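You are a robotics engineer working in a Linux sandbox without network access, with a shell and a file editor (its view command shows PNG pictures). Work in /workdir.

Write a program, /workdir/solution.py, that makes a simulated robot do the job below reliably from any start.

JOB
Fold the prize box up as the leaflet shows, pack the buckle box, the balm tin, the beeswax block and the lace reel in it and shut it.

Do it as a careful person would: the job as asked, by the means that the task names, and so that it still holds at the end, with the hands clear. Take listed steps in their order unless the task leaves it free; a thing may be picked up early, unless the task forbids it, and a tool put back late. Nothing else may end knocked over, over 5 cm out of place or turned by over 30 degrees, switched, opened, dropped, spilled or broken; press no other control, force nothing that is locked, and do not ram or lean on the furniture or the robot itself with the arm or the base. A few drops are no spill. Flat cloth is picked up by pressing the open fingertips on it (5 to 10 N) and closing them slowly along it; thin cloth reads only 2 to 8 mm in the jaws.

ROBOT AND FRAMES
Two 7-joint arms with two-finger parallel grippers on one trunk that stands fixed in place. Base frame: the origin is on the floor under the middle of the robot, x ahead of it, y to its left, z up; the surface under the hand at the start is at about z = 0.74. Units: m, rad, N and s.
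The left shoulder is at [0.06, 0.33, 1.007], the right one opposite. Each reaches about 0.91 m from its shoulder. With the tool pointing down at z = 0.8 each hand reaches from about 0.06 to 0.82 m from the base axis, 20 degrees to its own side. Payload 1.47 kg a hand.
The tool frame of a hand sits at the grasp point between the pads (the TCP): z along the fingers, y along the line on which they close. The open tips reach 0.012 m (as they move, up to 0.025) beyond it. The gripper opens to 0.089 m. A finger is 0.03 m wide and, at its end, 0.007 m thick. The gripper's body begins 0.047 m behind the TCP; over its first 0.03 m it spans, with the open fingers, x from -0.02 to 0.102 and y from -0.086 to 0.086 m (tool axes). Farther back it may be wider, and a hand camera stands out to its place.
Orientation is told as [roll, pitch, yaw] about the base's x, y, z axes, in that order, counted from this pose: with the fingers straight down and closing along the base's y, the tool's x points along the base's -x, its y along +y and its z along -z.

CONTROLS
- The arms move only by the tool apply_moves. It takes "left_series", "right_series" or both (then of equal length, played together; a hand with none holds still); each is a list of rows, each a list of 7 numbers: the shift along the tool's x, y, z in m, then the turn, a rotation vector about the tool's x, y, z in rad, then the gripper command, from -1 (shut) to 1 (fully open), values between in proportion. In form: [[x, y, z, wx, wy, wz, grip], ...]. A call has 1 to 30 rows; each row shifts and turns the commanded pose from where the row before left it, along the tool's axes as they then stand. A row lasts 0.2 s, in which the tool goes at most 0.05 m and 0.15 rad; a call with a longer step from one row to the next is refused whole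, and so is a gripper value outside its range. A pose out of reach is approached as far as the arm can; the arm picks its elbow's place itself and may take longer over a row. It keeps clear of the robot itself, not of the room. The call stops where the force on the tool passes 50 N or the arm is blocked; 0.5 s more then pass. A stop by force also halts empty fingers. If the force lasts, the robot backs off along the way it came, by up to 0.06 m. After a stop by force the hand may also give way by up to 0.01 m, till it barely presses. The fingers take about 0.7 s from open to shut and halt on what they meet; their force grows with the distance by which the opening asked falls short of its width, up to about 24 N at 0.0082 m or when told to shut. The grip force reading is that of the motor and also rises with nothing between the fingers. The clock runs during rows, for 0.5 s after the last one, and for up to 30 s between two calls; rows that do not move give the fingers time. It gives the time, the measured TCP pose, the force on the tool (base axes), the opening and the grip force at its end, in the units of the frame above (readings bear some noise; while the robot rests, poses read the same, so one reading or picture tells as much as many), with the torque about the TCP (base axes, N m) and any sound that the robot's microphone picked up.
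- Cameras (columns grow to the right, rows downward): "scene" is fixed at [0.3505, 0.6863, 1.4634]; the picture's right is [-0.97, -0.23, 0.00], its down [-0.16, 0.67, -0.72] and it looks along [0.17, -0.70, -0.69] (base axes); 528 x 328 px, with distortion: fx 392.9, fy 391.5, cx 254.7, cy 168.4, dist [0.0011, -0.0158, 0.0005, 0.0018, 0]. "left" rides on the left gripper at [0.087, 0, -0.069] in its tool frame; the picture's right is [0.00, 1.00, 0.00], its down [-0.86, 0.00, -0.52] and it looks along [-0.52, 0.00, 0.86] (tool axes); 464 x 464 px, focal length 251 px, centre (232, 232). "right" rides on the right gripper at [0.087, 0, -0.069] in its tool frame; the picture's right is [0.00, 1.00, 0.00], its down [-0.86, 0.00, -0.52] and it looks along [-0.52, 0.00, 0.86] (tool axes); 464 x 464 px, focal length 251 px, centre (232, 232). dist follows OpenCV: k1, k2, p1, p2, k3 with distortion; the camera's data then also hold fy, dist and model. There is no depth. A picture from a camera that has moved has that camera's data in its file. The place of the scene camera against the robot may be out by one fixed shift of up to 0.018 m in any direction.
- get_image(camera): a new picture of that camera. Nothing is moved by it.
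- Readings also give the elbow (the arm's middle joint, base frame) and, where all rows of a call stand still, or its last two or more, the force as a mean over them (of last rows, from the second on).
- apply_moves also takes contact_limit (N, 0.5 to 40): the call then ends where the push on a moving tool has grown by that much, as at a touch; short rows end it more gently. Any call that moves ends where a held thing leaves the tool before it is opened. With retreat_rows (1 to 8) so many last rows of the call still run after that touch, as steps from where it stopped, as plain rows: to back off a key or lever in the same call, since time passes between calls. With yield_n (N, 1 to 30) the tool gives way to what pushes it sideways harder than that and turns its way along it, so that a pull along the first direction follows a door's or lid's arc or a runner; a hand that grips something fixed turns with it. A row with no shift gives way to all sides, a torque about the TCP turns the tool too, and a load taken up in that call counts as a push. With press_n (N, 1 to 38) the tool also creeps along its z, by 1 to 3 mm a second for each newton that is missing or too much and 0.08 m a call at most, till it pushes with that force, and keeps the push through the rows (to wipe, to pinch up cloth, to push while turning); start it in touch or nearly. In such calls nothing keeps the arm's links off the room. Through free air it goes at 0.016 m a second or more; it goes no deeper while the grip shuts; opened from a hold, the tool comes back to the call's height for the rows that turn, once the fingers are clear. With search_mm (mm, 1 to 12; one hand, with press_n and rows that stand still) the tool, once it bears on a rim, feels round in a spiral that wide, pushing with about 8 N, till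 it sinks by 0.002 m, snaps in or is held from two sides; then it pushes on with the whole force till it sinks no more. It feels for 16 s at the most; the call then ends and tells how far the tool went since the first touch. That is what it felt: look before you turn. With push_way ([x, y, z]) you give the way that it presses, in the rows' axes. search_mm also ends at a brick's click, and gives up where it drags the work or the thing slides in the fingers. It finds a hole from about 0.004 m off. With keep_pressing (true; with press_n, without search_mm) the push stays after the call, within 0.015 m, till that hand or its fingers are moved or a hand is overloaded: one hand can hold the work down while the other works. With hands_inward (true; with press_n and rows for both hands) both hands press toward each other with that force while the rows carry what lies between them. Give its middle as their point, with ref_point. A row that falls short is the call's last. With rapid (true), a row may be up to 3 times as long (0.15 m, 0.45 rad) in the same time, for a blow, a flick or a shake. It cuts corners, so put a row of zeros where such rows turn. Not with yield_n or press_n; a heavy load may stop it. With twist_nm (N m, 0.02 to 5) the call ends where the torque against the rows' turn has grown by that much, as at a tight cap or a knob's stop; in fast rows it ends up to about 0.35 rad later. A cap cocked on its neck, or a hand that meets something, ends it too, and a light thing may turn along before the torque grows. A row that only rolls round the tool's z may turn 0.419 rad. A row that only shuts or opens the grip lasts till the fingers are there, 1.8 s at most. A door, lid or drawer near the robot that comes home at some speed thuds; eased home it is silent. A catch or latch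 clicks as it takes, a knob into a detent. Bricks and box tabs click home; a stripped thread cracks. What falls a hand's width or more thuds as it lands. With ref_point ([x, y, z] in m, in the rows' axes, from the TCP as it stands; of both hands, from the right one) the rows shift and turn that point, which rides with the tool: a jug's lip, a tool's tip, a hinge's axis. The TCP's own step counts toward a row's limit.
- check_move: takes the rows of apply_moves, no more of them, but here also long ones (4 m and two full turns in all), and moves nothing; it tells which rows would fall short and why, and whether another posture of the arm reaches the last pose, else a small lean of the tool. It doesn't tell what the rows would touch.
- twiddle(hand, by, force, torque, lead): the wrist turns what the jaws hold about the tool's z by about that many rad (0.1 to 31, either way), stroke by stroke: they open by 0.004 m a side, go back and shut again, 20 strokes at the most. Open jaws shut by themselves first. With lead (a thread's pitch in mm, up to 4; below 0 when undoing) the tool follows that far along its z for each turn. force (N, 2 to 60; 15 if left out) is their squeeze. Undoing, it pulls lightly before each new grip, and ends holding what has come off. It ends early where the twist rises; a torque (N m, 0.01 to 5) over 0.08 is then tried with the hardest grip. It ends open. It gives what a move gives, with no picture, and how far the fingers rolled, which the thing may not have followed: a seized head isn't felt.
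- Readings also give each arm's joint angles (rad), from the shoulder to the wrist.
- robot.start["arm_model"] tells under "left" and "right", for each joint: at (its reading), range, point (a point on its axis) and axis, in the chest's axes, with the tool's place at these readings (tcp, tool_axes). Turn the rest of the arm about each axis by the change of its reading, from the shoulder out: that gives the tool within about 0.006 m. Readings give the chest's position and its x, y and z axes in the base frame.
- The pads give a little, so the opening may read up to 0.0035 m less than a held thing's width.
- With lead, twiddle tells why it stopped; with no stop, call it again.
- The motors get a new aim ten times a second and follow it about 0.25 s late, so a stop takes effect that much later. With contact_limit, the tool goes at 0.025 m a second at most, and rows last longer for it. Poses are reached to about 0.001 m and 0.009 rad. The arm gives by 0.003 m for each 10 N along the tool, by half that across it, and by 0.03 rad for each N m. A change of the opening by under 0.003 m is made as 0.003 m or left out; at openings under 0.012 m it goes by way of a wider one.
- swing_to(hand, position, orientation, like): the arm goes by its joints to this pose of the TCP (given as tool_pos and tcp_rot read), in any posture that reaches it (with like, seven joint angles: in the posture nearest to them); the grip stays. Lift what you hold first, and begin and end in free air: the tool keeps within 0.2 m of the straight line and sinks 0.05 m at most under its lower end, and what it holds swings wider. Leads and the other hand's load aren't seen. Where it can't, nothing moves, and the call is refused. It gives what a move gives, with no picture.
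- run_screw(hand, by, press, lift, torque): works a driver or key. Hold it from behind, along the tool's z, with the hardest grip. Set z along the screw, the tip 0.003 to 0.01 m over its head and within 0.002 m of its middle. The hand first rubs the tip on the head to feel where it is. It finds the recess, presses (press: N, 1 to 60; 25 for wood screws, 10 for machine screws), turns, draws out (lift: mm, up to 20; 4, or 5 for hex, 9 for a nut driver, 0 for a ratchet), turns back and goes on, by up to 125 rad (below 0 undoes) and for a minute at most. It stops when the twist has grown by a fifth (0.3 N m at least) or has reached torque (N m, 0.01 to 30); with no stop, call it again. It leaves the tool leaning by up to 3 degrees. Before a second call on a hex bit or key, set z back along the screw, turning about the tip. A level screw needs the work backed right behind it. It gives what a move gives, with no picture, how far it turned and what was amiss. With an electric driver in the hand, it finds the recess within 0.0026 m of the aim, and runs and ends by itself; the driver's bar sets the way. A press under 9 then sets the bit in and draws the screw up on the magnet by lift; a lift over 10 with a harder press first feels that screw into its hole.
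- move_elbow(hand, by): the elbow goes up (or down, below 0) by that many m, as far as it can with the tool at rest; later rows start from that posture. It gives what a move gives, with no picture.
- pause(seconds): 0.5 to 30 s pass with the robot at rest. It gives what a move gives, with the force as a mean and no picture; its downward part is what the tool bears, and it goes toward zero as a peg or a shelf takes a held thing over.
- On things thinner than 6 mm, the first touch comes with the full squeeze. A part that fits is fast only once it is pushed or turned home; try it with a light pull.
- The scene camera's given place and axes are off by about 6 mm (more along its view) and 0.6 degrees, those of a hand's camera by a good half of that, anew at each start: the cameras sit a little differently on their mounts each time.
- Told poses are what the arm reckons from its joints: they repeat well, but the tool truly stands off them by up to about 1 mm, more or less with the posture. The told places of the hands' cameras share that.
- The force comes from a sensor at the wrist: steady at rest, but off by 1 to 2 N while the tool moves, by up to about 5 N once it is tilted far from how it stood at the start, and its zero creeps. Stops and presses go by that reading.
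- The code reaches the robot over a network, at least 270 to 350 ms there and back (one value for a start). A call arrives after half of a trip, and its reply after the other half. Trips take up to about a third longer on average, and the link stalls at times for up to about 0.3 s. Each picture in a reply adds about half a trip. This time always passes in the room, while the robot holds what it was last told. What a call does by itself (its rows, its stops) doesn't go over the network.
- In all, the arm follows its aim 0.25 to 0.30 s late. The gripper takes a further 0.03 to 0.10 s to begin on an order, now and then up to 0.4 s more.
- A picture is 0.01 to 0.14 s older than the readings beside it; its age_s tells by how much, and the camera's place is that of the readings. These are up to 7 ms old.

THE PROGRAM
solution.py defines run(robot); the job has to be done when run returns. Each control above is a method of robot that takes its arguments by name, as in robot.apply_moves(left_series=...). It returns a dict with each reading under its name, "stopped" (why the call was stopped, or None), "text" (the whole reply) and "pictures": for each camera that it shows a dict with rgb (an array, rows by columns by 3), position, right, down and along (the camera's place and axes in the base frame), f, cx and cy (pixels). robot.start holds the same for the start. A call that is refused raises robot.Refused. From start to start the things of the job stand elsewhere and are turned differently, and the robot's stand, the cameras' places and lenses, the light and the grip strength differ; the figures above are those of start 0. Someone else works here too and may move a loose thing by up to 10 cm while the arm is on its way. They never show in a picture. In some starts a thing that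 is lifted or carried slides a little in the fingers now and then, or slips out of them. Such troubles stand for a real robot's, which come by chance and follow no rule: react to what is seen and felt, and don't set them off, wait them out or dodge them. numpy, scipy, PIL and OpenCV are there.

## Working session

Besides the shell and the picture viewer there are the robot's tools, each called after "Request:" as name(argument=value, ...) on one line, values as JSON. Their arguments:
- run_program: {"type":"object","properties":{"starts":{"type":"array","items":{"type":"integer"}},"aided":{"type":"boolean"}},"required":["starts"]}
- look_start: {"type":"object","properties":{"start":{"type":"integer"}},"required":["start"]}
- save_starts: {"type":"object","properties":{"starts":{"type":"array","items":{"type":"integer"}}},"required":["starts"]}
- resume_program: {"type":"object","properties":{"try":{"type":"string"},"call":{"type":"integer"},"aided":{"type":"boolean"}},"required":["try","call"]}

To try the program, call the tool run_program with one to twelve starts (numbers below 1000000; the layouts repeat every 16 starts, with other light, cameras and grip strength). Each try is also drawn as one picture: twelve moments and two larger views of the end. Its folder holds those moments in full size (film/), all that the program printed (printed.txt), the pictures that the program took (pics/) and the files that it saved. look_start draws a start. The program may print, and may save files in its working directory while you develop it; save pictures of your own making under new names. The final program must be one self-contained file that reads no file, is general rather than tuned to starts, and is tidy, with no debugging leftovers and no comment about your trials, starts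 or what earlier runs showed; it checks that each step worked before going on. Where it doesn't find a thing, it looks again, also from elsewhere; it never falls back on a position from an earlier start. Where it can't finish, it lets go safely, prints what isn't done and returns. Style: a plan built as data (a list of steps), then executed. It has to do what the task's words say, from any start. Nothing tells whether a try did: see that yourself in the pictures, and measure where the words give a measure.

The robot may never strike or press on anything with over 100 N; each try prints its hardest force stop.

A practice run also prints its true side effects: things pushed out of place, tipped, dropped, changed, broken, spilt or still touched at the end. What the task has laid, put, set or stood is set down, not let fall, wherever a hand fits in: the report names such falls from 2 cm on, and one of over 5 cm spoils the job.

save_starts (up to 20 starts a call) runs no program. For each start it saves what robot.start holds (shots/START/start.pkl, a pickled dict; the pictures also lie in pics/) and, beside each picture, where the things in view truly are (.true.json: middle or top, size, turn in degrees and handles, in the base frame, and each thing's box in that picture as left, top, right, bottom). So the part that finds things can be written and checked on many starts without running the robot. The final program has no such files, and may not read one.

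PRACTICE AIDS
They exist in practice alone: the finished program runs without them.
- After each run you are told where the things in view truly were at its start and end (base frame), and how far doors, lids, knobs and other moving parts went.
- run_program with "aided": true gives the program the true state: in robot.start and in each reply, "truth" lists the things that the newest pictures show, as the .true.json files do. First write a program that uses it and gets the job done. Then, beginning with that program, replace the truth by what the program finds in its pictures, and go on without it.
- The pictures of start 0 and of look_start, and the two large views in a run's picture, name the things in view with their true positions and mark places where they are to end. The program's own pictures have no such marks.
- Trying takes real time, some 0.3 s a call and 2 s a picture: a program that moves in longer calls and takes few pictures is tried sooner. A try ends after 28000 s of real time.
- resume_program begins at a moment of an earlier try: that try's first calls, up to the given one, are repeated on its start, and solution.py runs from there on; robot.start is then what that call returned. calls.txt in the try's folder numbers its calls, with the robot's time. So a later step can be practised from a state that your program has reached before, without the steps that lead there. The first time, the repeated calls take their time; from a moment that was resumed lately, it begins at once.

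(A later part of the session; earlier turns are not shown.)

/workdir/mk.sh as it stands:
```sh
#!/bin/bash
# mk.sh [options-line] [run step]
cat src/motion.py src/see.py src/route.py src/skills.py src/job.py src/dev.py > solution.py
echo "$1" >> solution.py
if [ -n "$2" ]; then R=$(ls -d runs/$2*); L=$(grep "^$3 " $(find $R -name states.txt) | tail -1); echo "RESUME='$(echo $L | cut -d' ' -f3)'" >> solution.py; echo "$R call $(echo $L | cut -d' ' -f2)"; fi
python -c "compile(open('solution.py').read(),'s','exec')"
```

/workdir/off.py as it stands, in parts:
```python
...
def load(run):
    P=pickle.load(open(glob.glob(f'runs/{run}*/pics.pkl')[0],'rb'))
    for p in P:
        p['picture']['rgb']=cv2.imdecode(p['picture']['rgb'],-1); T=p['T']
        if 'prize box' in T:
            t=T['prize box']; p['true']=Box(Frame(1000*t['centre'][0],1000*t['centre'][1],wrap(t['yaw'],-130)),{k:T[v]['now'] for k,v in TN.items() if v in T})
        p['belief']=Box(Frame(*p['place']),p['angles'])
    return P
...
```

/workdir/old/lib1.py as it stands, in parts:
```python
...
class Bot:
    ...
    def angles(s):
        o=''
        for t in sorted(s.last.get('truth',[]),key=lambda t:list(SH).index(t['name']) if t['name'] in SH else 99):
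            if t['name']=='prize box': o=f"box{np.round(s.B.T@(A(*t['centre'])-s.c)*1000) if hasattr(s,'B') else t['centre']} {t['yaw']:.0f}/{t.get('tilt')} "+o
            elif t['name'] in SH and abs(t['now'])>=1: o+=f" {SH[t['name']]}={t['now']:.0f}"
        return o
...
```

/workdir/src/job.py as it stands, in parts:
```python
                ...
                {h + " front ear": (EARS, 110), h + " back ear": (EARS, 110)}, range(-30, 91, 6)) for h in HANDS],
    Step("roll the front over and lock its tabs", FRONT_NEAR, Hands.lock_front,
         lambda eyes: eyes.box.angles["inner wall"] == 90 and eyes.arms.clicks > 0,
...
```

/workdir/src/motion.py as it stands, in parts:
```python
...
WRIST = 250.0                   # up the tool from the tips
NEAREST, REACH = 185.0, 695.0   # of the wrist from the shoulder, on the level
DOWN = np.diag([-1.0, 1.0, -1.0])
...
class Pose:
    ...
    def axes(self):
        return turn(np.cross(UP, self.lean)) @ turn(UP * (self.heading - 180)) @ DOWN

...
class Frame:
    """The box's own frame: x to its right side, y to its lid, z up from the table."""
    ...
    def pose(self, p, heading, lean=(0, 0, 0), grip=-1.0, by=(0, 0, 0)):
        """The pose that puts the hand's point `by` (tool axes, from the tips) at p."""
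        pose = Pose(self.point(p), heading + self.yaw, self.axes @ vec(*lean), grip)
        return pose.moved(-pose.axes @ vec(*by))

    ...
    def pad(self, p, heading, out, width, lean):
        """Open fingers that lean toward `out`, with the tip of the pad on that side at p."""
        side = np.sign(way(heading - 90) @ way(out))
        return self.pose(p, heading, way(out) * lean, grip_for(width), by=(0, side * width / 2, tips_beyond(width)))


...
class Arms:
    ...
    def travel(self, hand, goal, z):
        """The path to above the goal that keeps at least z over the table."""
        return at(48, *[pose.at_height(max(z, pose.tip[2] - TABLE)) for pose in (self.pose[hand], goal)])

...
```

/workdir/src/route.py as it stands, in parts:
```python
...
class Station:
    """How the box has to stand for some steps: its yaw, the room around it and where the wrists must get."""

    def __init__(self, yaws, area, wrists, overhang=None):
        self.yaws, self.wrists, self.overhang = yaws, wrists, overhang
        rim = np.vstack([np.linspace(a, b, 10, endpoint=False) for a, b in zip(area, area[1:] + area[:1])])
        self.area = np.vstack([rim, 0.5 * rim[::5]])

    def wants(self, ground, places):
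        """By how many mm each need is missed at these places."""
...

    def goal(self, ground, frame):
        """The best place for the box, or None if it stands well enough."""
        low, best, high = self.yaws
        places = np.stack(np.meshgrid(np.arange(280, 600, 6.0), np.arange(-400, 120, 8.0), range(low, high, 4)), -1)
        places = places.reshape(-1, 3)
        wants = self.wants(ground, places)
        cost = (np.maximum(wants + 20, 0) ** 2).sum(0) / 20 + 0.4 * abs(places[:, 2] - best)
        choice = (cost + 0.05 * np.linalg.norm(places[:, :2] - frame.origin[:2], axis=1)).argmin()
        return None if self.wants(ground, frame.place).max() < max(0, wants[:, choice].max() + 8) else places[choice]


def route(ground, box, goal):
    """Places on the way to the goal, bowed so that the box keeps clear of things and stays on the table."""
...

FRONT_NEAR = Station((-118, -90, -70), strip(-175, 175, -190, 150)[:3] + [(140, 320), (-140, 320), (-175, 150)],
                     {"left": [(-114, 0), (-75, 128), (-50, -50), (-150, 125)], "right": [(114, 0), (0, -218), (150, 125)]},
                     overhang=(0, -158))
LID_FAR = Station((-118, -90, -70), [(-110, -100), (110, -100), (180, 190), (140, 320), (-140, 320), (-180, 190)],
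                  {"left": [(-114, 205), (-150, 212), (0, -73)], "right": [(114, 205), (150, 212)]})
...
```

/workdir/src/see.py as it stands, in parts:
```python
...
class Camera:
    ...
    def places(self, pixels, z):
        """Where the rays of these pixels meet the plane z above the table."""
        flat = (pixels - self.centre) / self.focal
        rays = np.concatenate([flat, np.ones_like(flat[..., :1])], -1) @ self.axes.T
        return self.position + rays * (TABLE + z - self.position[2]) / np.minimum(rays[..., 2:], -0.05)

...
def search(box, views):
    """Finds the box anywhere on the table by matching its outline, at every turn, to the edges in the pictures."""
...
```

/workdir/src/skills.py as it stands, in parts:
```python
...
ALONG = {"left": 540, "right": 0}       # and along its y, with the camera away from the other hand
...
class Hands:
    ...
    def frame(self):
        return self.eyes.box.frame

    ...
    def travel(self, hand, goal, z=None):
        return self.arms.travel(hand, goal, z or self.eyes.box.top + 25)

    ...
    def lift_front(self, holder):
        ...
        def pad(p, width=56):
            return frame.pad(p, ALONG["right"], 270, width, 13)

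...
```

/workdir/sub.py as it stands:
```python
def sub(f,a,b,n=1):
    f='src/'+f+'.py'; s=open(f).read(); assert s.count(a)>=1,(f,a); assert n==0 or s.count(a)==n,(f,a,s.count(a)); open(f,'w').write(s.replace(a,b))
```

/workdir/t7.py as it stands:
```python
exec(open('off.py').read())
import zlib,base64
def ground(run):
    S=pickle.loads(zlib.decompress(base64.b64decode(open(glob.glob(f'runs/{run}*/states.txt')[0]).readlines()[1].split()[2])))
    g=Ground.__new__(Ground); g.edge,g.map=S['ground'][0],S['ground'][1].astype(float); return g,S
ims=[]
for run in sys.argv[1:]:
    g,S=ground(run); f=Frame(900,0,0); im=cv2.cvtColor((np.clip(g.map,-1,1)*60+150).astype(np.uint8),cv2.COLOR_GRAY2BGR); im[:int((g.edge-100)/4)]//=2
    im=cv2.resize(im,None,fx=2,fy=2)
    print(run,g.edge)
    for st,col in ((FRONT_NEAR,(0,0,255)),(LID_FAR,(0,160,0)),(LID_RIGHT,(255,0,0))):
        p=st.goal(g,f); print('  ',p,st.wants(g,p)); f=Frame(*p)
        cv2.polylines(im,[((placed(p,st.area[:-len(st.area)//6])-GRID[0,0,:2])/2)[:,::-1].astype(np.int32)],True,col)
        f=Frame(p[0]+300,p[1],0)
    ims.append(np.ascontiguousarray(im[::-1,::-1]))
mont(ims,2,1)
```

```bash
cd /workdir; echo 22; grep -n "look\|reach\|^\[" runs/054_start22/moves.txt | cut -c1-200 | head -24; echo 28; grep -n -A1 "look\|reach\|^\[\|square" runs/054_start28/moves.txt | cut -c1-200 | sed -n '1,6p;14,34p'; echo; grep -h -B1 -A4 "felt" runs/054_start28/moves.txt | grep "catch\|fold" | cut -c1-150
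```

```text
22
1:[0] fold up the right side (call 0) q43,-16,-6,117,-1,79,-142 q67,-36,-55,125,-30,79,-156
15:  look 18 t=37 [ 369. -224. -117.] s=0.94/979 err(-2.2,-2.8,-0.5)
23:  look 26 t=53 [ 360. -215. -112.] s=0.96/999 err(-2.7,-2.1,-0.5)
53:  look 57 t=135 [ 359. -216. -112.] s=0.94/2155 err(-0.8,-3.0,-0.7) RS=92/91 RFE=-29/-28 RBE=-29/-28
54:[1] fold up the left side (call 57) q47,-17,-8,135,-3,62,109 q30,-11,-16,123,-3,68,-53
83:  look 83 t=207 [ 359. -216. -112.] s=0.96/2747 err(-1.3,-2.4,-0.6) LS=93/92 LFE=-31/-32 LBE=-31/-32
84:[2] turn in the left ears (call 83) q32,-17,6,134,2,62,15 q45,-12,-30,123,-6,68,-50
99:  look 99 t=258 [ 360. -216. -112.] s=0.94/2233 err(-0.8,-2.1,-0.5) LS=87/86 LFE=83/82 LBE=84/86
100:[3] turn in the right ears (call 99) q42,-17,-4,134,-1,62,108 q-4,-11,16,122,3,68,-58
110:109 turn_ears t=288.9 lF(-2,-3,11) R(116,-97,15) e71 box(2,4) 1/0 RS=90 RFE=-8 right hand out of reach, approached as far as the arm can: row 5 (row 5: joint 2, 4 at its end (1 is at the shoulder)
118:  look 118 t=310 [ 361. -212. -113.] s=0.94/2080 err(-0.7,-2.5,-0.7) RFE=-20/-18 RBE=84/84
124:124 turn_ears t=324.7 lF(-3,-3,11) R(116,-99,14) e73 box(1,4) 1/0 RFE=-8 right hand out of reach, approached as far as the arm can: row 5 (row 5: joint 2, 4, 7 at its end (1 is at the shoulder); s
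132:  look 133 t=346 [ 362. -209. -114.] s=0.95/2086 err(-0.7,-2.7,-0.8) LFE=86/82
138:139 turn_ears t=360.4 lF(-2,-3,11) R(116,-99,12) e72 box(1,4) 1/0 RFE=-7 right hand out of reach, approached as far as the arm can: row 5 (row 5: joint 4, 7 at its end (1 is at the shoulder); shor
146:  look 148 t=382 [ 363. -207. -115.] s=0.94/2072 err(-1.2,-3.0,-0.9)
152:154 turn_ears t=398.3 lF(-2,-3,11) R(121,-94,13) e73 box(2,3) 1/0 right hand out of reach, approached as far as the arm can: row 4 (row 4: joint 4, 7 at its end (1 is at the shoulder); short by 0.
160:  look 163 t=420 [ 363. -207. -115.] s=0.94/2045 err(-0.9,-2.3,-0.9) LFE=89/82
166:169 turn_ears t=435.3 lF(-2,-3,11) R(121,-94,13) e73 box(1,4) 1/0 right hand out of reach, approached as far as the arm can: row 4 (row 4: joint 4, 7 at its end (1 is at the shoulder); short by 0.
174:  look 178 t=456 [ 364. -207. -115.] s=0.97/2048 err(-0.7,-2.8,-0.9) LFE=89/82
28
1:[0] fold up the right side (call 0) q39,-12,-14,125,-3,67,-153 q81,-32,-49,123,-23,80,-138
2-1 go t=1.9 L(329,210,320) e1 R(330,-260,320) e0 box(410,-200) -68/0 
--
13:  look 16 t=33 [ 373. -171.  -88.] s=0.66/1198 err(-4.0,-0.0,0.1)
14-17 press t=38.0 L(-68,-58,10) e0 R(73,272,11) e1 box(4,0) -0/0 
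--
86:  look 86 t=209 [ 365. -172.  -92.] s=0.94/2780 err(1.9,1.2,-0.1) LS=91/92 LFE=-31/-30 LBE=-29/-30
87:[2] turn in the left ears (call 86) q16,-22,15,138,6,63,25 q8,-5,14,116,1,68,-66
88-87 press t=217.3 L(-141,81,76) e1 R(17,-1,13) e1 box(-2,-1) 0/0 
--
101:  look 101 t=257 [ 365. -171.  -92.] s=0.95/2335 err(1.9,0.5,-0.1) LS=88/87 LFE=82/80 LBE=80/80
102:[3] turn in the right ears (call 101) q22,-21,9,138,4,63,117 q18,-5,5,117,1,68,-66
103-102 press t=263.2 L(-16,-0,12) e0 R(141,81,78) e2 box(-2,-1) 0/0 
--
118:  look 118 t=307 [ 366. -171.  -92.] s=0.94/2280 err(1.0,1.1,-0.3) RS=88/87 RFE=87/84 RBE=81/82
119:[4] roll the front over and lock its tabs (call 118) q21,-21,10,138,4,63,117 q9,-5,14,116,1,68,-65
120:119 square t=314.6 L(-133,-1,21) e1 R(133,-1,22) e1 box(-1,-1) 0/0 
121:120 square t=317.1 L(-107,0,37) e0 R(107,-1,37) e1 box(-0,-1) 0/0 RS=92 LS=91 
122:121 square t=318.9 L(-124,-0,80) e0 R(124,0,80) e0 box(-0,-1) 0/0 
123:122 press t=322.9 L(11,34,77) e65 lF(-0,-2,0) R(-2,-157,52) e27 w56 box(-0,-1) 0/0 right hand out of reach, approached as far as the arm can: row 8 (row 8: joint 4, 7 at its end (1 is at the shoul
124-123 let_go t=325.2 L(8,38,89) e0 lF(-0,-2,0) R(-2,-165,89) e0 w56 box(-0,-1) 0/0 
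--
131:  look 131 t=345 [ 366. -173.  -92.] s=0.96/2015 err(2.4,0.9,0.1) RS=94/92 LS=91/91 RFE=90/84 WT=25/-0
132:132 square t=353.1 L(-133,-0,22) e1 R(133,-0,22) e1 box(-2,-1) -0/0 
133:133 square t=355.6 L(-108,-0,38) e0 R(108,1,38) e1 box(-0,-1) -0/0 
134:134 square t=357.5 L(-124,-1,80) e1 R(124,0,80) e1 box(-0,-1) -0/0 
135:135 press t=360.8 L(-7,28,78) e75 lF(-0,-2,0) R(-1,-157,60) e35 w56 box(-0,-1) -0/0 right hand out of reach, approached as far as the arm can: row 7 (row 7: joint 4, 7 at its end (1 is at the shou

43 catch t=91.6 L(-4,2,7) e21 lF(-4,-4,29) R(114,1,-0) e5 w54 rF(17,2,5) box(0,1) 0/0 
44 fold t=97.1 lF(-5,-4,29) R(112,1,0) e4 w52 rF(9,-0,7) box(0,1) 0/0 RS=16 
45 fold t=101.4 lF(-4,-4,29) R(83,-1,49) e1 w50 rF(2,1,-2) box(0,1) 0/0 RS=71 
46 fold t=102.7 lF(-4,-4,29) R(78,1,44) e2 w51 rF(4,1,1) box(0,1) 0/0 RS=75 
47 fold t=105.6 lF(-4,-4,29) R(93,-0,69) e1 w26 box(0,1) 0/0 RS=54 
67 catch t=154.8 L(-116,-0,-1) e11 w54 lF(-17,-2,8) R(6,1,8) e13 rF(7,-3,34) box(-2,-0) 0/0 
68 fold t=161.2 L(-115,-0,-1) e9 w53 lF(-15,-3,8) rF(7,-3,34) box(-2,-0) 0/0 LS=12 
69 fold t=166.0 L(-87,-0,49) e2 w51 lF(-3,-1,-1) rF(7,-3,34) box(-2,-0) 0/0 LS=70 
70 fold t=167.5 L(-81,0,44) e2 w51 lF(-3,-1,1) rF(6,-3,34) box(-2,-0) 0/0 LS=76 
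71 fold t=170.4 L(-95,-0,70) e1 w26 rF(6,-3,34) box(-2,-0) 0/0 LS=53 
```

```bash
cd /workdir && sed -n '/^\[11\]/,$p' runs/054_start25/moves.txt | cut -c1-210 | head -75; head -c 1200 runs/054_start25/printed.txt
```

```text
[11] pack the buckle box (call 319) q1,-5,16,123,1,62,16 q13,-1,-1,112,0,69,13
320 go t=792.4 L(-187,-290,149) e1 R(17,310,201) e1 box(0,-2) 0/0 
322 pack t=795.7 L(-247,-278,73) e1 w88 box(0,-2) 0/0 
    felt 0.2 0.5 1.5
324 pack t=797.7 L(-247,-278,38) e1 w88 box(0,-2) 0/0 
325 pack t=799.8 L(-247,-278,12) e0 w88 box(0,-2) 0/0 
326 pack t=801.9 L(-247,-278,12) e0 w65 box(0,-2) 0/0 
327 set_down t=804.3 L(-138,-149,72) e167 w56 box(0,-2) 0/0 stopped in row 6 (left hand): the held thing left the tool; the commanded pose is now the measured one
328 let_go t=806.2 L(-138,-148,91) e1 w56 R(17,310,201) e0 box(0,-2) 0/0 
329 withdraw t=808.7 L(18,-309,200) e0 w56 box(0,-2) 0/0 
330 withdraw t=810.0 R(17,310,200) e1 box(0,-2) 0/0 
331 withdraw t=811.3 L(17,-310,200) e1 w56 box(0,-2) 0/0 
332 go t=814.6 L(18,-310,200) e0 R(63,60,220) e1 box(0,-2) 0/0 
  look 333 t=815 [ 497. -116. -180.] s=0.99/1070 err(-0.2,1.8,-0.1)
334 go t=819.4 L(-184,-293,149) e1 R(16,311,200) e1 box(0,-2) 0/0 
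336 go t=821.8 L(-130,-221,149) e1 R(16,311,200) e1 box(0,-2) 0/0 
338 pack t=825.9 L(-190,-199,72) e1 w88 box(0,-2) 0/0 
    felt -1.2 -0.7 2.2
340 pack t=828.1 L(-190,-200,25) e0 w88 box(0,-2) 0/0 
341 pack t=830.2 L(-190,-200,-2) e1 w88 box(0,-2) 0/0 
342 pack t=832.2 L(-190,-200,-1) e1 w66 lF(1,0,1) box(0,-2) 0/0 
343 set_down t=834.1 L(-111,-112,73) e124 w56 box(0,-2) 0/0 stopped in row 5 (left hand): the held thing left the tool; the commanded pose is now the measured one
344 let_go t=836.0 L(-111,-112,90) e1 w56 R(16,311,200) e0 box(0,-2) 0/0 
345 withdraw t=839.1 L(18,-309,200) e1 w56 box(0,-2) 0/0 
346 withdraw t=840.4 R(17,310,200) e0 box(0,-2) 0/0 
347 withdraw t=842.4 L(17,-310,200) e1 w56 box(0,-2) 0/0 
348 go t=844.9 L(18,-310,200) e1 R(64,59,220) e1 box(0,-2) 0/0 
  look 349 t=845 [ 497. -115. -180.] s=0.99/1064 err(-0.3,1.5,-0.1)
350 go t=849.7 L(-131,-223,150) e1 R(17,310,200) e0 box(0,-1) 0/0 
352 pack t=853.4 L(-184,-190,72) e1 w88 box(0,-1) 0/0 
    felt -1.3 0.1 3.5
354 pack t=855.5 L(-184,-191,24) e1 w88 box(0,-1) 0/0 
355 pack t=857.5 L(-184,-190,-2) e1 w88 box(0,-1) 0/0 
356 pack t=859.7 L(-184,-190,-1) e0 w65 box(0,-1) 0/0 
357 set_down t=862.8 L(-35,-26,26) e0 w65 box(0,-1) 0/0 
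358 set_down t=865.3 L(-35,-26,2) e3 w65 box(0,-0) 0/0 stopped in row 7 (left hand): touch
359 set_down t=868.0 L(-35,-26,90) e1 w74 box(0,-0) 0/0 
360 go t=870.9 L(19,-311,199) e2 R(63,60,219) e1 box(0,-0) 0/0 
361 unwind t=872.8 L(18,-310,200) e0 box(0,-0) 0/0 
  look 362 t=873 [ 498. -116. -180.] s=0.99/1044 err(-0.6,1.0,-0.1)
[12] pack the balm tin (call 362) q17,-5,1,123,0,62,108 q12,-23,12,140,-1,50,24
363 go t=877.9 L(-278,-347,149) e1 R(17,310,200) e0 box(1,-1) 0/0 
365 pack t=880.9 L(-335,-343,73) e1 w76 box(1,-1) 0/0 
    felt -0.0 0.4 0.6
367 pack t=883.4 L(-335,-343,45) e0 w76 box(1,-1) 0/0 
368 pack t=885.5 L(-335,-343,18) e0 w76 box(1,-1) 0/0 
369 pack t=887.5 L(-335,-343,18) e1 w51 box(1,-1) 0/0 
370 set_down t=891.8 L(-76,-13,71) e67 w51 box(1,-1) 0/0 left hand out of reach, approached as far as the arm can: row 17 (row 17: the arm is stretched; short by 0.026 m and 0.087 rad)
371 let_go t=893.6 L(-76,-14,57) e57 w51 box(1,-1) 0/0 stopped in row 5 (left hand): touch
372 let_go t=895.9 L(-74,-10,73) e17 w68 R(17,310,200) e0 box(1,-1) 0/0 left hand out of reach, approached as far as the arm can: row 6 (row 6: the arm is stretched; short by 0.009 m and 0.0 rad)
373 withdraw t=896.9 L(-74,-12,94) e330 w68 box(1,-1) 0/0 left hand out of reach, approached as far as the arm can: row 1 (row 1: the arm is stretched; short by 0.012 m and 0.0 rad)
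374 withdraw t=898.2 R(17,310,200) e0 box(1,-1) 0/0 
375 withdraw t=899.3 L(-72,-12,105) e326 w68 box(1,-1) 0/0 left hand out of reach, approached as far as the arm can: row 1 (row 1: the arm is stretched; short by 0.031 m and 0.0 rad)
376 go t=900.3 L(-71,-13,116) e322 w68 R(17,310,200) e255 box(1,-1) 0/0 left hand out of reach, approached as far as the arm can: row 1 (row 1: the arm is stretched; short by 0.024 m and 0.0 rad)
377 let_go t=903.7 L(-70,-13,65) e65 box(-0,-1) 0/0 stopped in row 13 (left hand): touch
378 let_go t=905.8 L(-70,-6,89) e1 R(17,310,200) e0 box(-0,-1) 0/0 
379 withdraw t=906.9 L(-68,-7,101) e331 box(-0,-1) 0/0 left hand out of reach, approached as far as the arm can: row 1 (row 1: the arm is stretched; short by 0.032 m and 0.0 rad)
380 withdraw t=908.2 R(17,310,200) e0 box(-0,-1) 0/0 
381 withdraw t=909.4 L(-67,-8,111) e326 box(-0,-1) 0/0 left hand out of reach, approached as far as the arm can: row 1 (row 1: the arm is stretched; short by 0.027 m and 0.0 rad)
382 go t=910.4 L(-66,-10,132) e319 R(17,310,200) e255 box(-0,-1) 0/0 left hand out of reach, approached as far as the arm can: row 1 (row 1: the arm is stretched; short by 0.012 m and 0.0 rad)
383 let_go t=912.1 L(-66,-9,133) e1 R(17,310,200) e0 box(-0,-1) 0/0 
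384 withdraw t=913.2 L(-64,-11,143) e316 box(-0,-1) 0/0 left hand out of reach, approached as far as the arm can: row 1 (row 1: the arm is stretched; short by 0.034 m and 0.0 rad)
385 withdraw t=914.6 R(17,310,200) e0 box(-0,-1) 0/0 
386 withdraw t=915.9 L(-63,-11,154) e313 box(-0,-1) 0/0 left hand out of reach, approached as far as the arm can: row 1 (row 1: the arm is stretched; short by 0.023 m and 0.0 rad)
387 go t=916.9 L(-63,-12,159) e311 R(17,310,200) e255 box(-0,-1) 0/0 left hand out of reach, approached as far as the arm can: row 1 (row 1: the arm is stretched; short by 0.017 m and 0.0 rad)
388 let_go t=918.6 L(-63,-12,159) e0 R(17,310,200) e0 box(-0,-1) 0/0 
389 withdraw t=919.7 L(-61,-14,167) e308 box(-0,-1) 0/0 left hand out of reach, approached as far as the arm can: row 1 (row 1: the arm is stretched; short by 0.01 m and 0.0 rad)
390 withdraw t=921.0 R(16,311,200) e1 box(-0,-1) 0/0 
391 withdraw t=924.5 L(19,-309,200) e2 box(-0,-1) 0/0 
392 go t=927.9 L(19,-310,200) e1 R(63,60,219) e0 box(-0,-1) 0/0 
  look 393 t=928 [ 499. -116. -180.] s=0.97/1053 err(-0.8,0.9,-0.1)
394 go t=933.3 L(-27,-59,150) e1 R(19,311,200) e1 box(1,-1) 0/0 
396 pack t=936.3 L(-68,-10,73) e1 w59 box(1,-1) 0/0 
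    felt 99.0 None
398 go t=939.8 L(-21,-51,148) e1 R(19,310,200) e0 box(1,-1) 0/0 
   ! fold 631.8 stopped in row 4 (left hand): the held thing left the tool; the commanded pose is now the measured one
   ! set_down 804.3 stopped in row 6 (left hand): the held thing left the tool; the commanded pose is now the measured one
pack the buckle box: stopped in row 6 (left hand): the held thing left the tool; the commanded pose is now the measured one
   ! set_down 834.1 stopped in row 5 (left hand): the held thing left the tool; the commanded pose is now the measured one
pack the buckle box: stopped in row 5 (left hand): the held thing left the tool; the commanded pose is now the measured one
   ! set_down 891.8 left hand out of reach, approached as far as the arm can: row 17 (row 17: the arm is stretched; short by 0.026 m and 0.087 rad)
pack the balm tin: the left hand did not reach its place
   ! let_go 895.9 left hand out of reach, approached as far as the arm can: row 6 (row 6: the arm is stretched; short by 0.009 m and 0.0 rad)
   ! withdraw 896.9 left hand out of reach, approached as far as the arm can: row 1 (row 1: the arm is stretched; short by 0.012 m and 0.0 rad)
   ! withdraw 899.3 left hand out of reach, approached as far as the arm can: row 1 (row 1: the 
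```

```bash
cd /workdir && cat > kin.py <<'E'
import pickle,numpy as np
from scipy.spatial.transform import Rotation as Rot
from scipy.optimize import least_squares
M=pickle.load(open('shots/0/start.pkl','rb'))['arm_model']
def fk(h,q,full=False):
    m=M[h]; R=np.eye(3); t=np.zeros(3); pts=[]
    for p,a,q0,qi in zip(m['point'],m['axis'],m['at'],q):
        p=np.array(p)*1000; pts.append(R@p+t); r=Rot.from_rotvec(np.array(a)*(qi-q0)).as_matrix()
        t=R@(p-r@p)+t; R=R@r
    o=np.array([0,0,1007.])
    out=R@(1000*np.array(m['tcp']))+t+o, R@np.array(m['tool_axes']).T
    return (*out,np.array(pts)+o) if full else out
def ik(h,pose,q0,q3=None):
    lo,hi=np.array(M[h]['range']).T
    def f(q):
        p,R=fk(h,q); return np.hstack([p-pose.tcp,200*Rot.from_matrix(R@pose.axes.T).as_rotvec(),0.2*(q-q0),[] if q3 is None else 100*(q[2]-q3)])
    r=least_squares(f,np.clip(q0,lo+.03,hi-.03),bounds=(lo+.02,hi-.02))
    return r.x,np.linalg.norm(r.fun[:6])
if __name__=='__main__':
    np.set_printoptions(precision=0,suppress=True)
    for h in M: print(h,np.degrees(M[h]['range']).round().tolist())
    for q4 in (120,150,160,170,175,181,20,15,10,0):
        p,R,P=fk('right',np.radians([0,0,0,q4,0,0,0]),True); print(q4,np.linalg.norm(P[4]-P[0]).round(),P[3:],p)
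E
python kin.py; grep -n " q" runs/054_start22/moves.txt runs/054_start28/moves.txt | grep -v "^\S*:\[" | cut -c1-260 | head -20
```

```text
left [[-175.0, 175.0], [-116.0, 118.0], [-175.0, 175.0], [-3.0, 181.0], [-175.0, 175.0], [-95.0, 178.0], [-175.0, 175.0]]
right [[-175.0, 175.0], [-116.0, 118.0], [-175.0, 175.0], [-3.0, 181.0], [-175.0, 175.0], [-95.0, 178.0], [-175.0, 175.0]]
120 431.0 [[ 113. -330. 1300.]
 [ 448. -330. 1196.]
 [ 448. -330. 1196.]
 [ 570. -330. 1213.]] [ 699. -330. 1138.]
150 293.0 [[ 113. -330. 1300.]
 [ 351. -330. 1042.]
 [ 351. -330. 1042.]
 [ 465. -330.  996.]] [ 540. -330.  866.]
160 242.0 [[ 113. -330. 1300.]
 [ 302. -330. 1005.]
 [ 302. -330. 1005.]
 [ 407. -330.  940.]] [ 458. -330.  799.]
170 191.0 [[ 113. -330. 1300.]
 [ 248. -330.  976.]
 [ 248. -330.  976.]
 [ 340. -330.  894.]] [ 366. -330.  746.]
175 165.0 [[ 113. -330. 1300.]
 [ 219. -330.  966.]
 [ 219. -330.  966.]
 [ 304. -330.  876.]] [ 317. -330.  726.]
181 134.0 [[ 113. -330. 1300.]
 [ 184. -330.  956.]
 [ 184. -330.  956.]
 [ 258. -330.  858.]] [ 255. -330.  708.]
20 649.0 [[ 113. -330. 1300.]
 [ 157. -330. 1648.]
 [ 157. -330. 1648.]
 [ 119. -330. 1765.]] [ 170. -330. 1906.]
15 647.0 [[ 113. -330. 1300.]
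 [ 126. -330. 1651.]
 [ 126. -330. 1651.]
 [  78. -330. 1764.]] [ 117. -330. 1909.]
10 645.0 [[ 113. -330. 1300.]
 [  96. -330. 1651.]
 [  96. -330. 1651.]
 [  38. -330. 1759.]] [  64. -330. 1907.]
0 636.0 [[ 113. -330. 1300.]
 [  35. -330. 1642.]
 [  35. -330. 1642.]
 [ -41. -330. 1739.]] [ -41. -330. 1889.]
```

```bash
cd /workdir && python - <<'E'
from sub import sub
sub('skills','''        middle, flat = Frame(*places[len(places) // 2]), max(self.eyes.box.angles.values()) < 20
        spots, stands = {"left": [(-80, -66)] * flat + [(-30, -20), (-30, 30)], "right": [(76, 258), (60, 210), (50, 160)]}, {}
''','''        middle, stands = Frame(*places[len(places) // 2]), {}
        spots = {"left": [(-80, -66), (-30, -20), (-30, 30)], "right": [(76, 258), (60, 210), (50, 160)]}
        if max(self.eyes.box.angles.values()) > 20:
            del spots["left"][0]
''')
E
cp src/dev.py /tmp/dev.py; bash mk.sh "JOINTS=True; UNTIL=12
_m0=Arms.move
def _m(self,paths,**k):
    if k.get('laden') and 'contact_limit' not in k:
        S=self.sample(paths)
        for p in S['left']: _m0(self,{'left':at(1e3,p)},**k)
        raise StopIteration
    return _m0(self,paths,**k)
Arms.move=_m" 054_start25 12
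```

```text
runs/054_start25 call 362
```

Request:
resume_program(try="054_start25", call=362, aided=true)

```text
start 25: the program ran to its end; ended at 1011 s after 89 calls; force stops 0; side effects: none; picture: runs/055_start25/film.png
truly, at the start (base frame, m): prize box middle [0.541, -0.157, 0.741], turned 159.0 degrees; buckle box middle [0.742, 0.161, 0.762], turned 126.0 degrees; prize box inside top [0.541, -0.159, 0.743], turned 159.0 degrees; balm tin middle [0.831, 0.226, 0.762], turned 126.0 degrees; beeswax block middle [0.772, 0.307, 0.761], turned 126.0 degrees; lace reel middle [0.683, 0.242, 0.762], turned 126.0 degrees; prize box right side middle [0.432, -0.117, 0.741], turned to 0.0 degrees (shut 90.0, open 0.0); prize box right back ear middle [0.397, -0.211, 0.741], turned to 0.0 degrees (shut 90.0, open 0.0); prize box back wall middle [0.505, -0.252, 0.741], turned to -0.0 degrees (shut 90.0, open 0.0); prize box right front ear middle [0.469, -0.021, 0.741], turned to -0.0 degrees (shut 90.0, open 0.0); prize box right lid wing middle [0.372, -0.308, 0.741], turned to 0.0 degrees (shut 90.0, open 0.0); prize box front wall middle [0.577, -0.063, 0.741], turned to -0.0 degrees (shut 90.0, open 0.0); prize box lid middle [0.472, -0.342, 0.741], turned to -0.0 degrees (shut 90.0, open 0.0); prize box wall top middle [0.587, -0.037, 0.741], turned to -0.0 degrees (shut 90.0, open 0.0); prize box left side middle [0.65, -0.198, 0.741], turned to 0.0 degrees (shut 90.0, open 0.0); prize box left back ear middle [0.614, -0.293, 0.741], turned to 0.0 degrees (shut 90.0, open 0.0)
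truly, at the end (base frame, m): prize box middle [0.497, -0.115, 0.741], turned -180.0 degrees; buckle box middle [0.532, -0.091, 0.753], turned 180.0 degrees; prize box inside top [0.497, -0.116, 0.743], turned -180.0 degrees; balm tin middle [0.571, -0.106, 0.788], turned -138.0 degrees; beeswax block middle [0.772, 0.307, 0.761], turned 126.0 degrees; lace reel middle [0.683, 0.242, 0.762], turned 126.0 degrees; prize box lid flap middle [0.497, -0.34, 0.873], turned to 73.6 degrees (shut 90.0, open 0.0); prize box lid middle [0.497, -0.289, 0.812], turned to -0.3 degrees (shut 90.0, open 0.0); prize box right lid wing middle [0.412, -0.281, 0.829], turned to 94.1 degrees (shut 90.0, open 0.0); prize box left lid wing middle [0.584, -0.281, 0.829], turned to 91.4 degrees (shut 90.0, open 0.0); prize box wall top middle [0.497, -0.041, 0.791], turned to 88.3 degrees (shut 90.0, open 0.0); prize box back wall middle [0.497, -0.211, 0.756], turned to 36.1 degrees (shut 90.0, open 0.0); prize box front wall middle [0.497, -0.038, 0.766], turned to 89.4 degrees (shut 90.0, open 0.0); prize box inner wall middle [0.497, -0.045, 0.767], turned to 90.9 degrees (shut 90.0, open 0.0); prize box right back ear middle [0.433, -0.19, 0.766], turned to 85.8 degrees (shut 90.0, open 0.0); prize box left front ear middle [0.56, -0.041, 0.766], turned to 89.6 degrees (shut 90.0, open 0.0)
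truly, parts that move: prize box right side turns from 90 (shut) to 0 (open) degrees: 0 at the start, 0 to 154.4 on the way, 90.1 at the end; prize box right back ear turns from 90 (shut) to 0 (open) degrees: 0 at the start, -58 to 148.9 on the way, 85.8 at the end; prize box back wall turns from 90 (shut) to 0 (open) degrees: -0 at the start, -0 to 89.1 on the way, 36.1 at the end; prize box right front ear turns from 90 (shut) to 0 (open) degrees: -0 at the start, -58 to 146.6 on the way, 89.6 at the end; prize box right lid wing turns from 90 (shut) to 0 (open) degrees: 0 at the start, 0 to 157.4 on the way, 94.1 at the end; prize box front wall turns from 90 (shut) to 0 (open) degrees: -0 at the start, -0 to 90.7 on the way, 89.4 at the end; prize box lid turns from 90 (shut) to 0 (open) degrees: -0 at the start, -2.8 to -0 on the way, -0.3 at the end; prize box wall top turns from 90 (shut) to 0 (open) degrees: -0 at the start, -0 to 98 on the way, 88.3 at the end
   ! _m 909.5 left hand out of reach, approached as far as the arm can: row 1 (row 1: the arm is stretched; short by 0.026 m and 0.087 rad)
pack the balm tin: the left hand did not reach its place
   ! _m 913.5 left hand out of reach, approached as far as the arm can: row 5 (row 5: the arm is stretched; short by 0.006 m and 0.0 rad)
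   ! _m 914.7 left hand out of reach, approached as far as the arm can: row 1 (row 1: the arm is stretched; short by 0.024 m and 0.0 rad)
   ! _m 917.2 left hand out of reach, approached as far as the arm can: row 1 (row 1: the arm is stretched; short by 0.021 m and 0.0 rad)
   ! _m 918.3 left hand out of reach, approached as far as the arm can: row 1 (row 1: the arm is stretched; short by 0.032 m and 0.0 rad)
pack the balm tin: the left hand did not reach its place
   ! _m 924.1 left hand out of reach, approached as far as the arm can: row 1 (row 1: the arm is stretched; short by 0.044 m and 0.0 rad)
   ! _m 926.7 left hand out of reach, approached as far as the arm can: row 1 (row 1: the arm is stretched; short by 0.028 m and 0.0 rad)
   ! _m 927.9 left hand out of reach, approached as far as the arm can: row 1 (row 1: the arm is stretched; short by 0.024 m and 0.0 rad)
pack the balm tin: the left hand did not reach its place
   ! _m 930.9 left hand out of reach, approached as far as the arm can: row 1 (row 1: the arm is stretched; short by 0.02 m and 0.0 rad)
   ! _m 933.3 left hand out of reach, approached as far as the arm can: row 1 (row 1: the arm is stretched; short by 0.015 m and 0.0 rad)
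   ! _m 934.4 left hand out of reach, approached as far as the arm can: row 1 (row 1: the arm is stretched; short by 0.031 m and 0.0 rad)
pack the balm tin: the left hand did not reach its place
   ! _m 937.3 left hand out of reach, approached as far as the arm can: row 1 (row 1: the arm is stretched; short by 0.021 m and 0.0 rad)
   ! _m 939.7 left hand out of reach, approached as far as the arm can: row 1 (row 1: the arm is stretched; short by 0.016 m and 0.0 rad)
pack the balm tin: the balm tin is not where it was seen
pack the balm tin: the balm tin is not where it was seen
Not done: pack the balm tin; pack the beeswax block; pack the lace reel; shut the lid
```

```bash
cd /workdir && cut -c1-130 runs/055_start25/moves.txt | head -32; python - <<'E'
from kin import *
import re
np.set_printoptions(precision=0,suppress=True)
for l in open('runs/055_start25/moves.txt').readlines()[1:30]:
    m=re.search(r'L\(.*?q(\S+)',l)
    if m:
        q=np.radians([float(v) for v in m[1].split(',')]); p,R,P=fk('left',q,True); print(l.split()[0],m[1],p,R[:,2]*100,P[4],np.linalg.norm(P[4]-P[0]).round())
E
```

```text
[12] pack the balm tin (call 362) q17,-5,1,123,0,62,108 q12,-23,12,140,-1,50,24
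363 _m t=878.5 L(-278,-347,150) e1 q4,44,6,67,-5,57,2 R(17,310,199) e1 q0,-7,-12,125,-2,62,-11 box(1,-1) 0/0 RS=90 RFE=90 LFE=90 R
365 _m t=880.8 L(-335,-343,74) e2 q5,57,5,58,-6,45,3 w76 box(1,-1) 0/0 
    felt -0.0 0.2 0.6
367 _m t=883.4 L(-334,-343,43) e2 q5,60,5,59,-6,41,3 w76 box(1,-1) 0/0 
368 _m t=885.5 L(-335,-343,18) e1 q5,62,5,59,-6,39,3 w76 box(1,-1) 0/0 
369 _m t=887.5 L(-335,-343,18) e1 q5,62,5,59,-6,39,2 w51 box(1,-1) 0/0 
370 _m t=888.7 L(-335,-343,44) e1 q5,60,5,59,-6,41,2 w51 box(1,-1) 0/0 
371 _m t=889.9 L(-335,-342,71) e1 q5,57,5,59,-6,44,2 w51 box(1,-1) 0/0 
372 _m t=891.2 L(-317,-319,72) e0 q9,54,2,64,-6,44,12 w51 box(1,-1) 0/0 
373 _m t=892.4 L(-298,-296,71) e1 q13,52,-0,67,-6,44,21 w51 box(1,-1) 0/0 LS=89 
374 _m t=893.8 L(-279,-272,72) e1 q17,50,-2,69,-6,45,30 w51 box(1,-1) 0/0 
375 _m t=895.0 L(-262,-249,71) e1 q21,49,-4,71,-6,47,38 w51 box(1,-1) 0/0 
376 _m t=896.9 L(-244,-228,72) e2 q24,48,-6,71,-6,49,47 w51 box(1,-1) 0/0 FW=89 IW=91 
377 _m t=898.1 L(-226,-203,72) e0 q28,48,-8,72,-6,51,56 w51 box(1,-1) 0/0 
378 _m t=899.4 L(-207,-179,72) e0 q32,48,-9,72,-5,54,64 w51 box(1,-1) 0/0 
379 _m t=900.5 L(-190,-159,72) e3 q36,48,-11,70,-5,57,73 w51 box(1,-1) 0/0 
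380 _m t=901.5 L(-172,-136,71) e4 q39,50,-12,68,-5,61,81 w51 lF(-0,-1,-1) box(1,-1) 0/0 
381 _m t=902.8 L(-152,-109,71) e1 q42,51,-13,65,-4,65,89 w51 box(1,-1) 0/0 
382 _m t=904.7 L(-133,-86,72) e1 q45,53,-14,61,-3,69,97 w51 box(1,-1) 0/0 
383 _m t=905.9 L(-115,-61,72) e1 q47,57,-15,54,-2,75,105 w51 box(1,-1) 0/0 
384 _m t=907.2 L(-97,-38,72) e1 q49,61,-15,46,-1,81,113 w51 box(1,-1) 0/0 
385 _m t=908.5 L(-79,-15,72) e1 q49,70,-15,29,0,91,120 w51 box(1,-1) 0/0 
386 _m t=909.5 L(-77,-14,72) e27 q48,75,-15,20,0,96,122 w51 box(1,-1) 0/0 left hand out of reach, approached as far as the arm can
387 _m t=911.4 L(-76,-12,57) e57 q50,72,-15,29,-0,91,122 w51 box(1,-1) 0/0 stopped in row 5 (left hand): touch
388 _m t=913.5 L(-75,-10,68) e22 q49,73,-15,24,-0,94,122 w68 R(17,310,200) e0 q0,-7,-12,125,-2,62,-11 box(1,-1) 0/0 left hand out 
389 _m t=914.7 L(-74,-12,78) e335 q49,72,-15,24,-0,95,122 w68 box(1,-1) 0/0 left hand out of reach, approached as far as the arm c
390 _m t=916.1 R(17,310,200) e0 q0,-7,-12,125,-2,62,-11 box(1,-1) 0/0 
391 _m t=917.2 L(-74,-12,91) e330 q49,73,-15,21,-0,97,121 w68 box(1,-1) 0/0 left hand out of reach, approached as far as the arm c
392 _m t=918.3 L(-72,-12,101) e326 q49,70,-15,25,-0,96,121 w68 R(17,310,200) e255 q0,-7,-12,125,-2,62,-11 box(1,-1) 0/0 left hand 
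393 _m t=921.0 L(-73,-12,67) e67 q51,67,-15,36,-0,88,122 box(1,-1) 0/0 stopped in row 9 (left hand): touch
394 _m t=923.1 L(-72,-9,88) e3 q50,70,-14,26,-1,94,122 R(17,310,200) e0 q0,-7,-12,125,-2,62,-11 box(1,-1) 0/0 
363 4,44,6,67,-5,57,2 [768. 233. 907.] [ 21.  -3. -98.] [ 644.  254. 1132.] 602.0
365 5,57,5,58,-6,45,3 [827. 226. 844.] [ 34.  -4. -94.] [ 672.  250. 1049.] 619.0
367 5,60,5,59,-6,41,3 [826. 225. 805.] [ 34.  -5. -94.] [ 672.  250. 1011.] 617.0
368 5,62,5,59,-6,39,3 [826. 224. 784.] [ 34.  -5. -94.] [672. 250. 989.] 617.0
369 5,62,5,59,-6,39,2 [826. 224. 784.] [ 34.  -5. -94.] [672. 250. 989.] 617.0
370 5,60,5,59,-6,41,2 [826. 225. 805.] [ 34.  -5. -94.] [ 672.  250. 1011.] 617.0
371 5,57,5,59,-6,44,2 [825. 226. 838.] [ 34.  -4. -94.] [ 671.  250. 1043.] 617.0
372 9,54,2,64,-6,44,12 [805. 204. 834.] [ 31.  -1. -95.] [ 657.  224. 1045.] 608.0
373 13,52,-0,67,-6,44,21 [789. 174. 835.] [ 30.   0. -95.] [ 645.  195. 1048.] 602.0
374 17,50,-2,69,-6,45,30 [774. 147. 842.] [ 29.   2. -96.] [ 633.  167. 1057.] 597.0
375 21,49,-4,71,-6,47,38 [751. 124. 834.] [ 26.   5. -97.] [ 620.  141. 1056.] 593.0
376 24,48,-6,71,-6,49,47 [743. 110. 844.] [ 25.   7. -96.] [ 613.  124. 1067.] 593.0
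377 28,48,-8,72,-6,51,56 [722.  90. 835.] [ 22.  11. -97.] [ 600.   98. 1062.] 591.0
378 32,48,-9,72,-5,54,64 [696.  58. 830.] [ 18.  12. -98.] [ 586.   67. 1063.] 591.0
379 36,48,-11,70,-5,57,73 [685.  33. 843.] [ 19.  14. -97.] [ 574.   38. 1076.] 595.0
380 39,50,-12,68,-5,61,81 [664.  16. 830.] [ 15.  18. -97.] [ 565.   12. 1068.] 600.0
381 42,51,-13,65,-4,65,89 [647.  -9. 836.] [ 13.  20. -97.] [ 553.  -14. 1077.] 606.0
382 45,53,-14,61,-3,69,97 [630. -36. 838.] [ 11.  22. -97.] [ 541.  -44. 1080.] 614.0
383 47,57,-15,54,-2,75,105 [615. -56. 835.] [  9.  25. -96.] [ 534.  -71. 1080.] 625.0
384 49,61,-15,46,-1,81,113 [594. -86. 838.] [  7.  26. -96.] [ 520. -102. 1084.] 636.0
385 49,70,-15,29,0,91,120 [ 579. -108.  837.] [  5.  29. -96.] [ 511. -129. 1086.] 648.0
386 48,75,-15,20,0,96,122 [ 575. -106.  834.] [  4.  30. -95.] [ 509. -132. 1083.] 649.0
387 50,72,-15,29,-0,91,122 [ 567. -112.  814.] [  3.  31. -95.] [ 504. -138. 1063.] 648.0
388 49,73,-15,24,-0,94,122 [ 572. -111.  833.] [  4.  30. -95.] [ 506. -135. 1082.] 649.0
389 49,72,-15,24,-0,95,122 [ 571. -110.  844.] [  4.  30. -95.] [ 505. -134. 1093.] 649.0
391 49,73,-15,21,-0,97,121 [ 567. -113.  851.] [  4.  30. -95.] [ 501. -137. 1099.] 649.0
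392 49,70,-15,25,-0,96,121 [ 570. -107.  861.] [  4.  30. -95.] [ 504. -131. 1109.] 649.0
```

```bash
cd /workdir && python - <<'E'
from sub import sub
sub('motion','NEAREST, REACH = 185.0, 695.0','NEAREST, REACH = 218.0, 695.0')
sub('route','''    def __init__(self, yaws, area, wrists, overhang=None):
        self.yaws, self.wrists, self.overhang = yaws, wrists, overhang
''','''    def __init__(self, yaws, area, wrists, overhang=None, then=None):
        self.yaws, self.wrists, self.overhang, self.then = yaws, wrists, overhang, then
''')
sub('route','''    def goal(self, ground, frame):
        """The best place for the box, or None if it stands well enough."""
        low, best, high = self.yaws
''','''    def cost(self, ground, places):
        """Low where all needs are met with some to spare, and if possible those of the next station too."""
        cost = (np.maximum(self.wants(ground, places) + 20, 0) ** 2).sum(0) / 20 + 0.4 * abs(places[:, 2] - self.yaws[1])
        return cost + (0.1 * self.then.cost(ground, places) if self.then else 0)

    def goal(self, ground, frame):
        """The best place for the box, or None if it stands well enough."""
        low, _, high = self.yaws
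''')
sub('route','''        wants = self.wants(ground, places)
        cost = (np.maximum(wants + 20, 0) ** 2).sum(0) / 20 + 0.4 * abs(places[:, 2] - best)
        choice = (cost + 0.05 * np.linalg.norm(places[:, :2] - frame.origin[:2], axis=1)).argmin()
        return None if self.wants(ground, frame.place).max() < max(0, wants[:, choice].max() + 8) else places[choice]
''','''        best = places[(self.cost(ground, places) + 0.05 * np.linalg.norm(places[:, :2] - frame.origin[:2], axis=1)).argmin()]
        return None if self.wants(ground, frame.place).max() < max(0, self.wants(ground, best).max() + 8) else best
''')
s=open('src/route.py').read(); i=s.index('FRONT_NEAR ='); j=s.index('LID_FAR =')
open('src/route.py','w').write(s[:i]+'''AT_EDGE = Station((-126, -90, -70), [(-100, -190), (100, -190), (155, 0), (135, 260), (80, 315), (-80, 315), (-135, 260), (-155, 0)],
                  {"left": [(-165, 0), (-60, 128), (-75, 30)], "right": [(165, 0), (0, -213), (34, -205)]}, overhang=(0, -158))
FRONT_NEAR = Station((-126, -90, -70), [(-165, -140), (0, -190), (165, -140), (165, 140), (135, 260), (80, 315), (-80, 315),
                                        (-135, 260), (-165, 140)],
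                     {"left": [(-58, 55), (-60, -105), (-60, 110), (-125, 112)],
                      "right": [(141, -81), (125, -112), (95, -125), (60, -105), (125, 112)]}, then=AT_EDGE)
'''+s[j:])
sub('job','"roll the front over and lock its tabs", FRONT_NEAR','"roll the front over and lock its tabs", AT_EDGE')
sub('skills','frame.pad(p, ALONG["right"], 270, width, 13)','frame.pad(p, 180, 270, width, 13)')
sub('skills','return self.arms.travel(hand, goal, z or self.eyes.box.top + 25)','return self.arms.travel(hand, goal, z or max(self.eyes.box.top + 25, 130))')
E
sed -i 's/for st,col in ((FRONT_NEAR,(0,0,255)),/for st,col in ((FRONT_NEAR,(0,0,255)),(AT_EDGE,(0,200,255)),/' t7.py; python t7.py 054_start22 054_start28 052_start25 052_start18
```

```text
054_start22 220.0
   [ 376. -312.  -74.] [ -16.   -37.2  -16.    -8.6 -408.5 -123.5 -231.4  -23.6 -147. ]
   [ 358. -176. -114.] [ -11.   -10.9  -48.   -27.  -291.4 -280.9 -433.1   -9.9  -21.9   -6.3]
   [ 346. -304.  -82.] [ -12.   -17.5  -48.   -12.  -440.5 -138.7 -169.9 -290.2 -429.9]
   [ 400. -192. -196.] [ -16.   -51.   -16.   -15.1 -300.8 -212.1 -279.   -19.  -133.1]
054_start28 220.0
   [ 406. -144.  -94.] [ -16.   -83.3  -96.   -70.9 -257.1 -170.4 -242.8  -17.9 -139.7]
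   [ 358. -120. -102.] [ -31.   -24.1  -96.   -91.3 -222.1 -257.3 -425.4  -19.3  -14.7  -16.5]
   [ 412. -168.  -90.] [ -20.   -95.5  -80.   -18.5 -352.8 -204.  -130.9 -341.1 -482. ]
   [ 484. -120. -180.] [ -24.  -152.5  -80.   -20.3 -279.4 -304.  -153.5 -121.  -229. ]
052_start25 364.0
   [502. -80. -90.] [ -20.   -41.5  -80.   -41.4 -267.9 -262.  -127.1 -134.9 -242. ]
   [502. -80. -90.] [ -28.   -41.5  -80.   -26.1 -287.4 -367.  -244.9 -102.7 -154.   -20. ]
   [ 490. -136.  -78.] [ -12.   -12.1  -32.   -12.7 -382.1 -283.6  -20.2 -448.1 -579.2]
   [ 568.  -24. -180.] [ -25.   -92.5  -80.   -18.9 -315.8 -388.   -61.2 -241.4 -313. ]
052_start18 272.0
   [ 418. -144.  -98.] [ -20.   -37.5 -112.   -54.1 -260.3 -187.4 -241.1  -24.5 -146. ]
   [ 406. -128.  -98.] [ -28.   -25.5 -112.   -58.7 -254.2 -294.  -369.7  -22.6  -60.1  -22.5]
   [ 400. -184.  -90.] [ -24.   -31.5  -80.   -19.  -361.2 -192.  -143.  -327.9 -470. ]
   [ 478. -128. -180.] [ -24.   -94.5  -80.   -18.7 -278.5 -298.  -158.  -112.1 -223. ]
```

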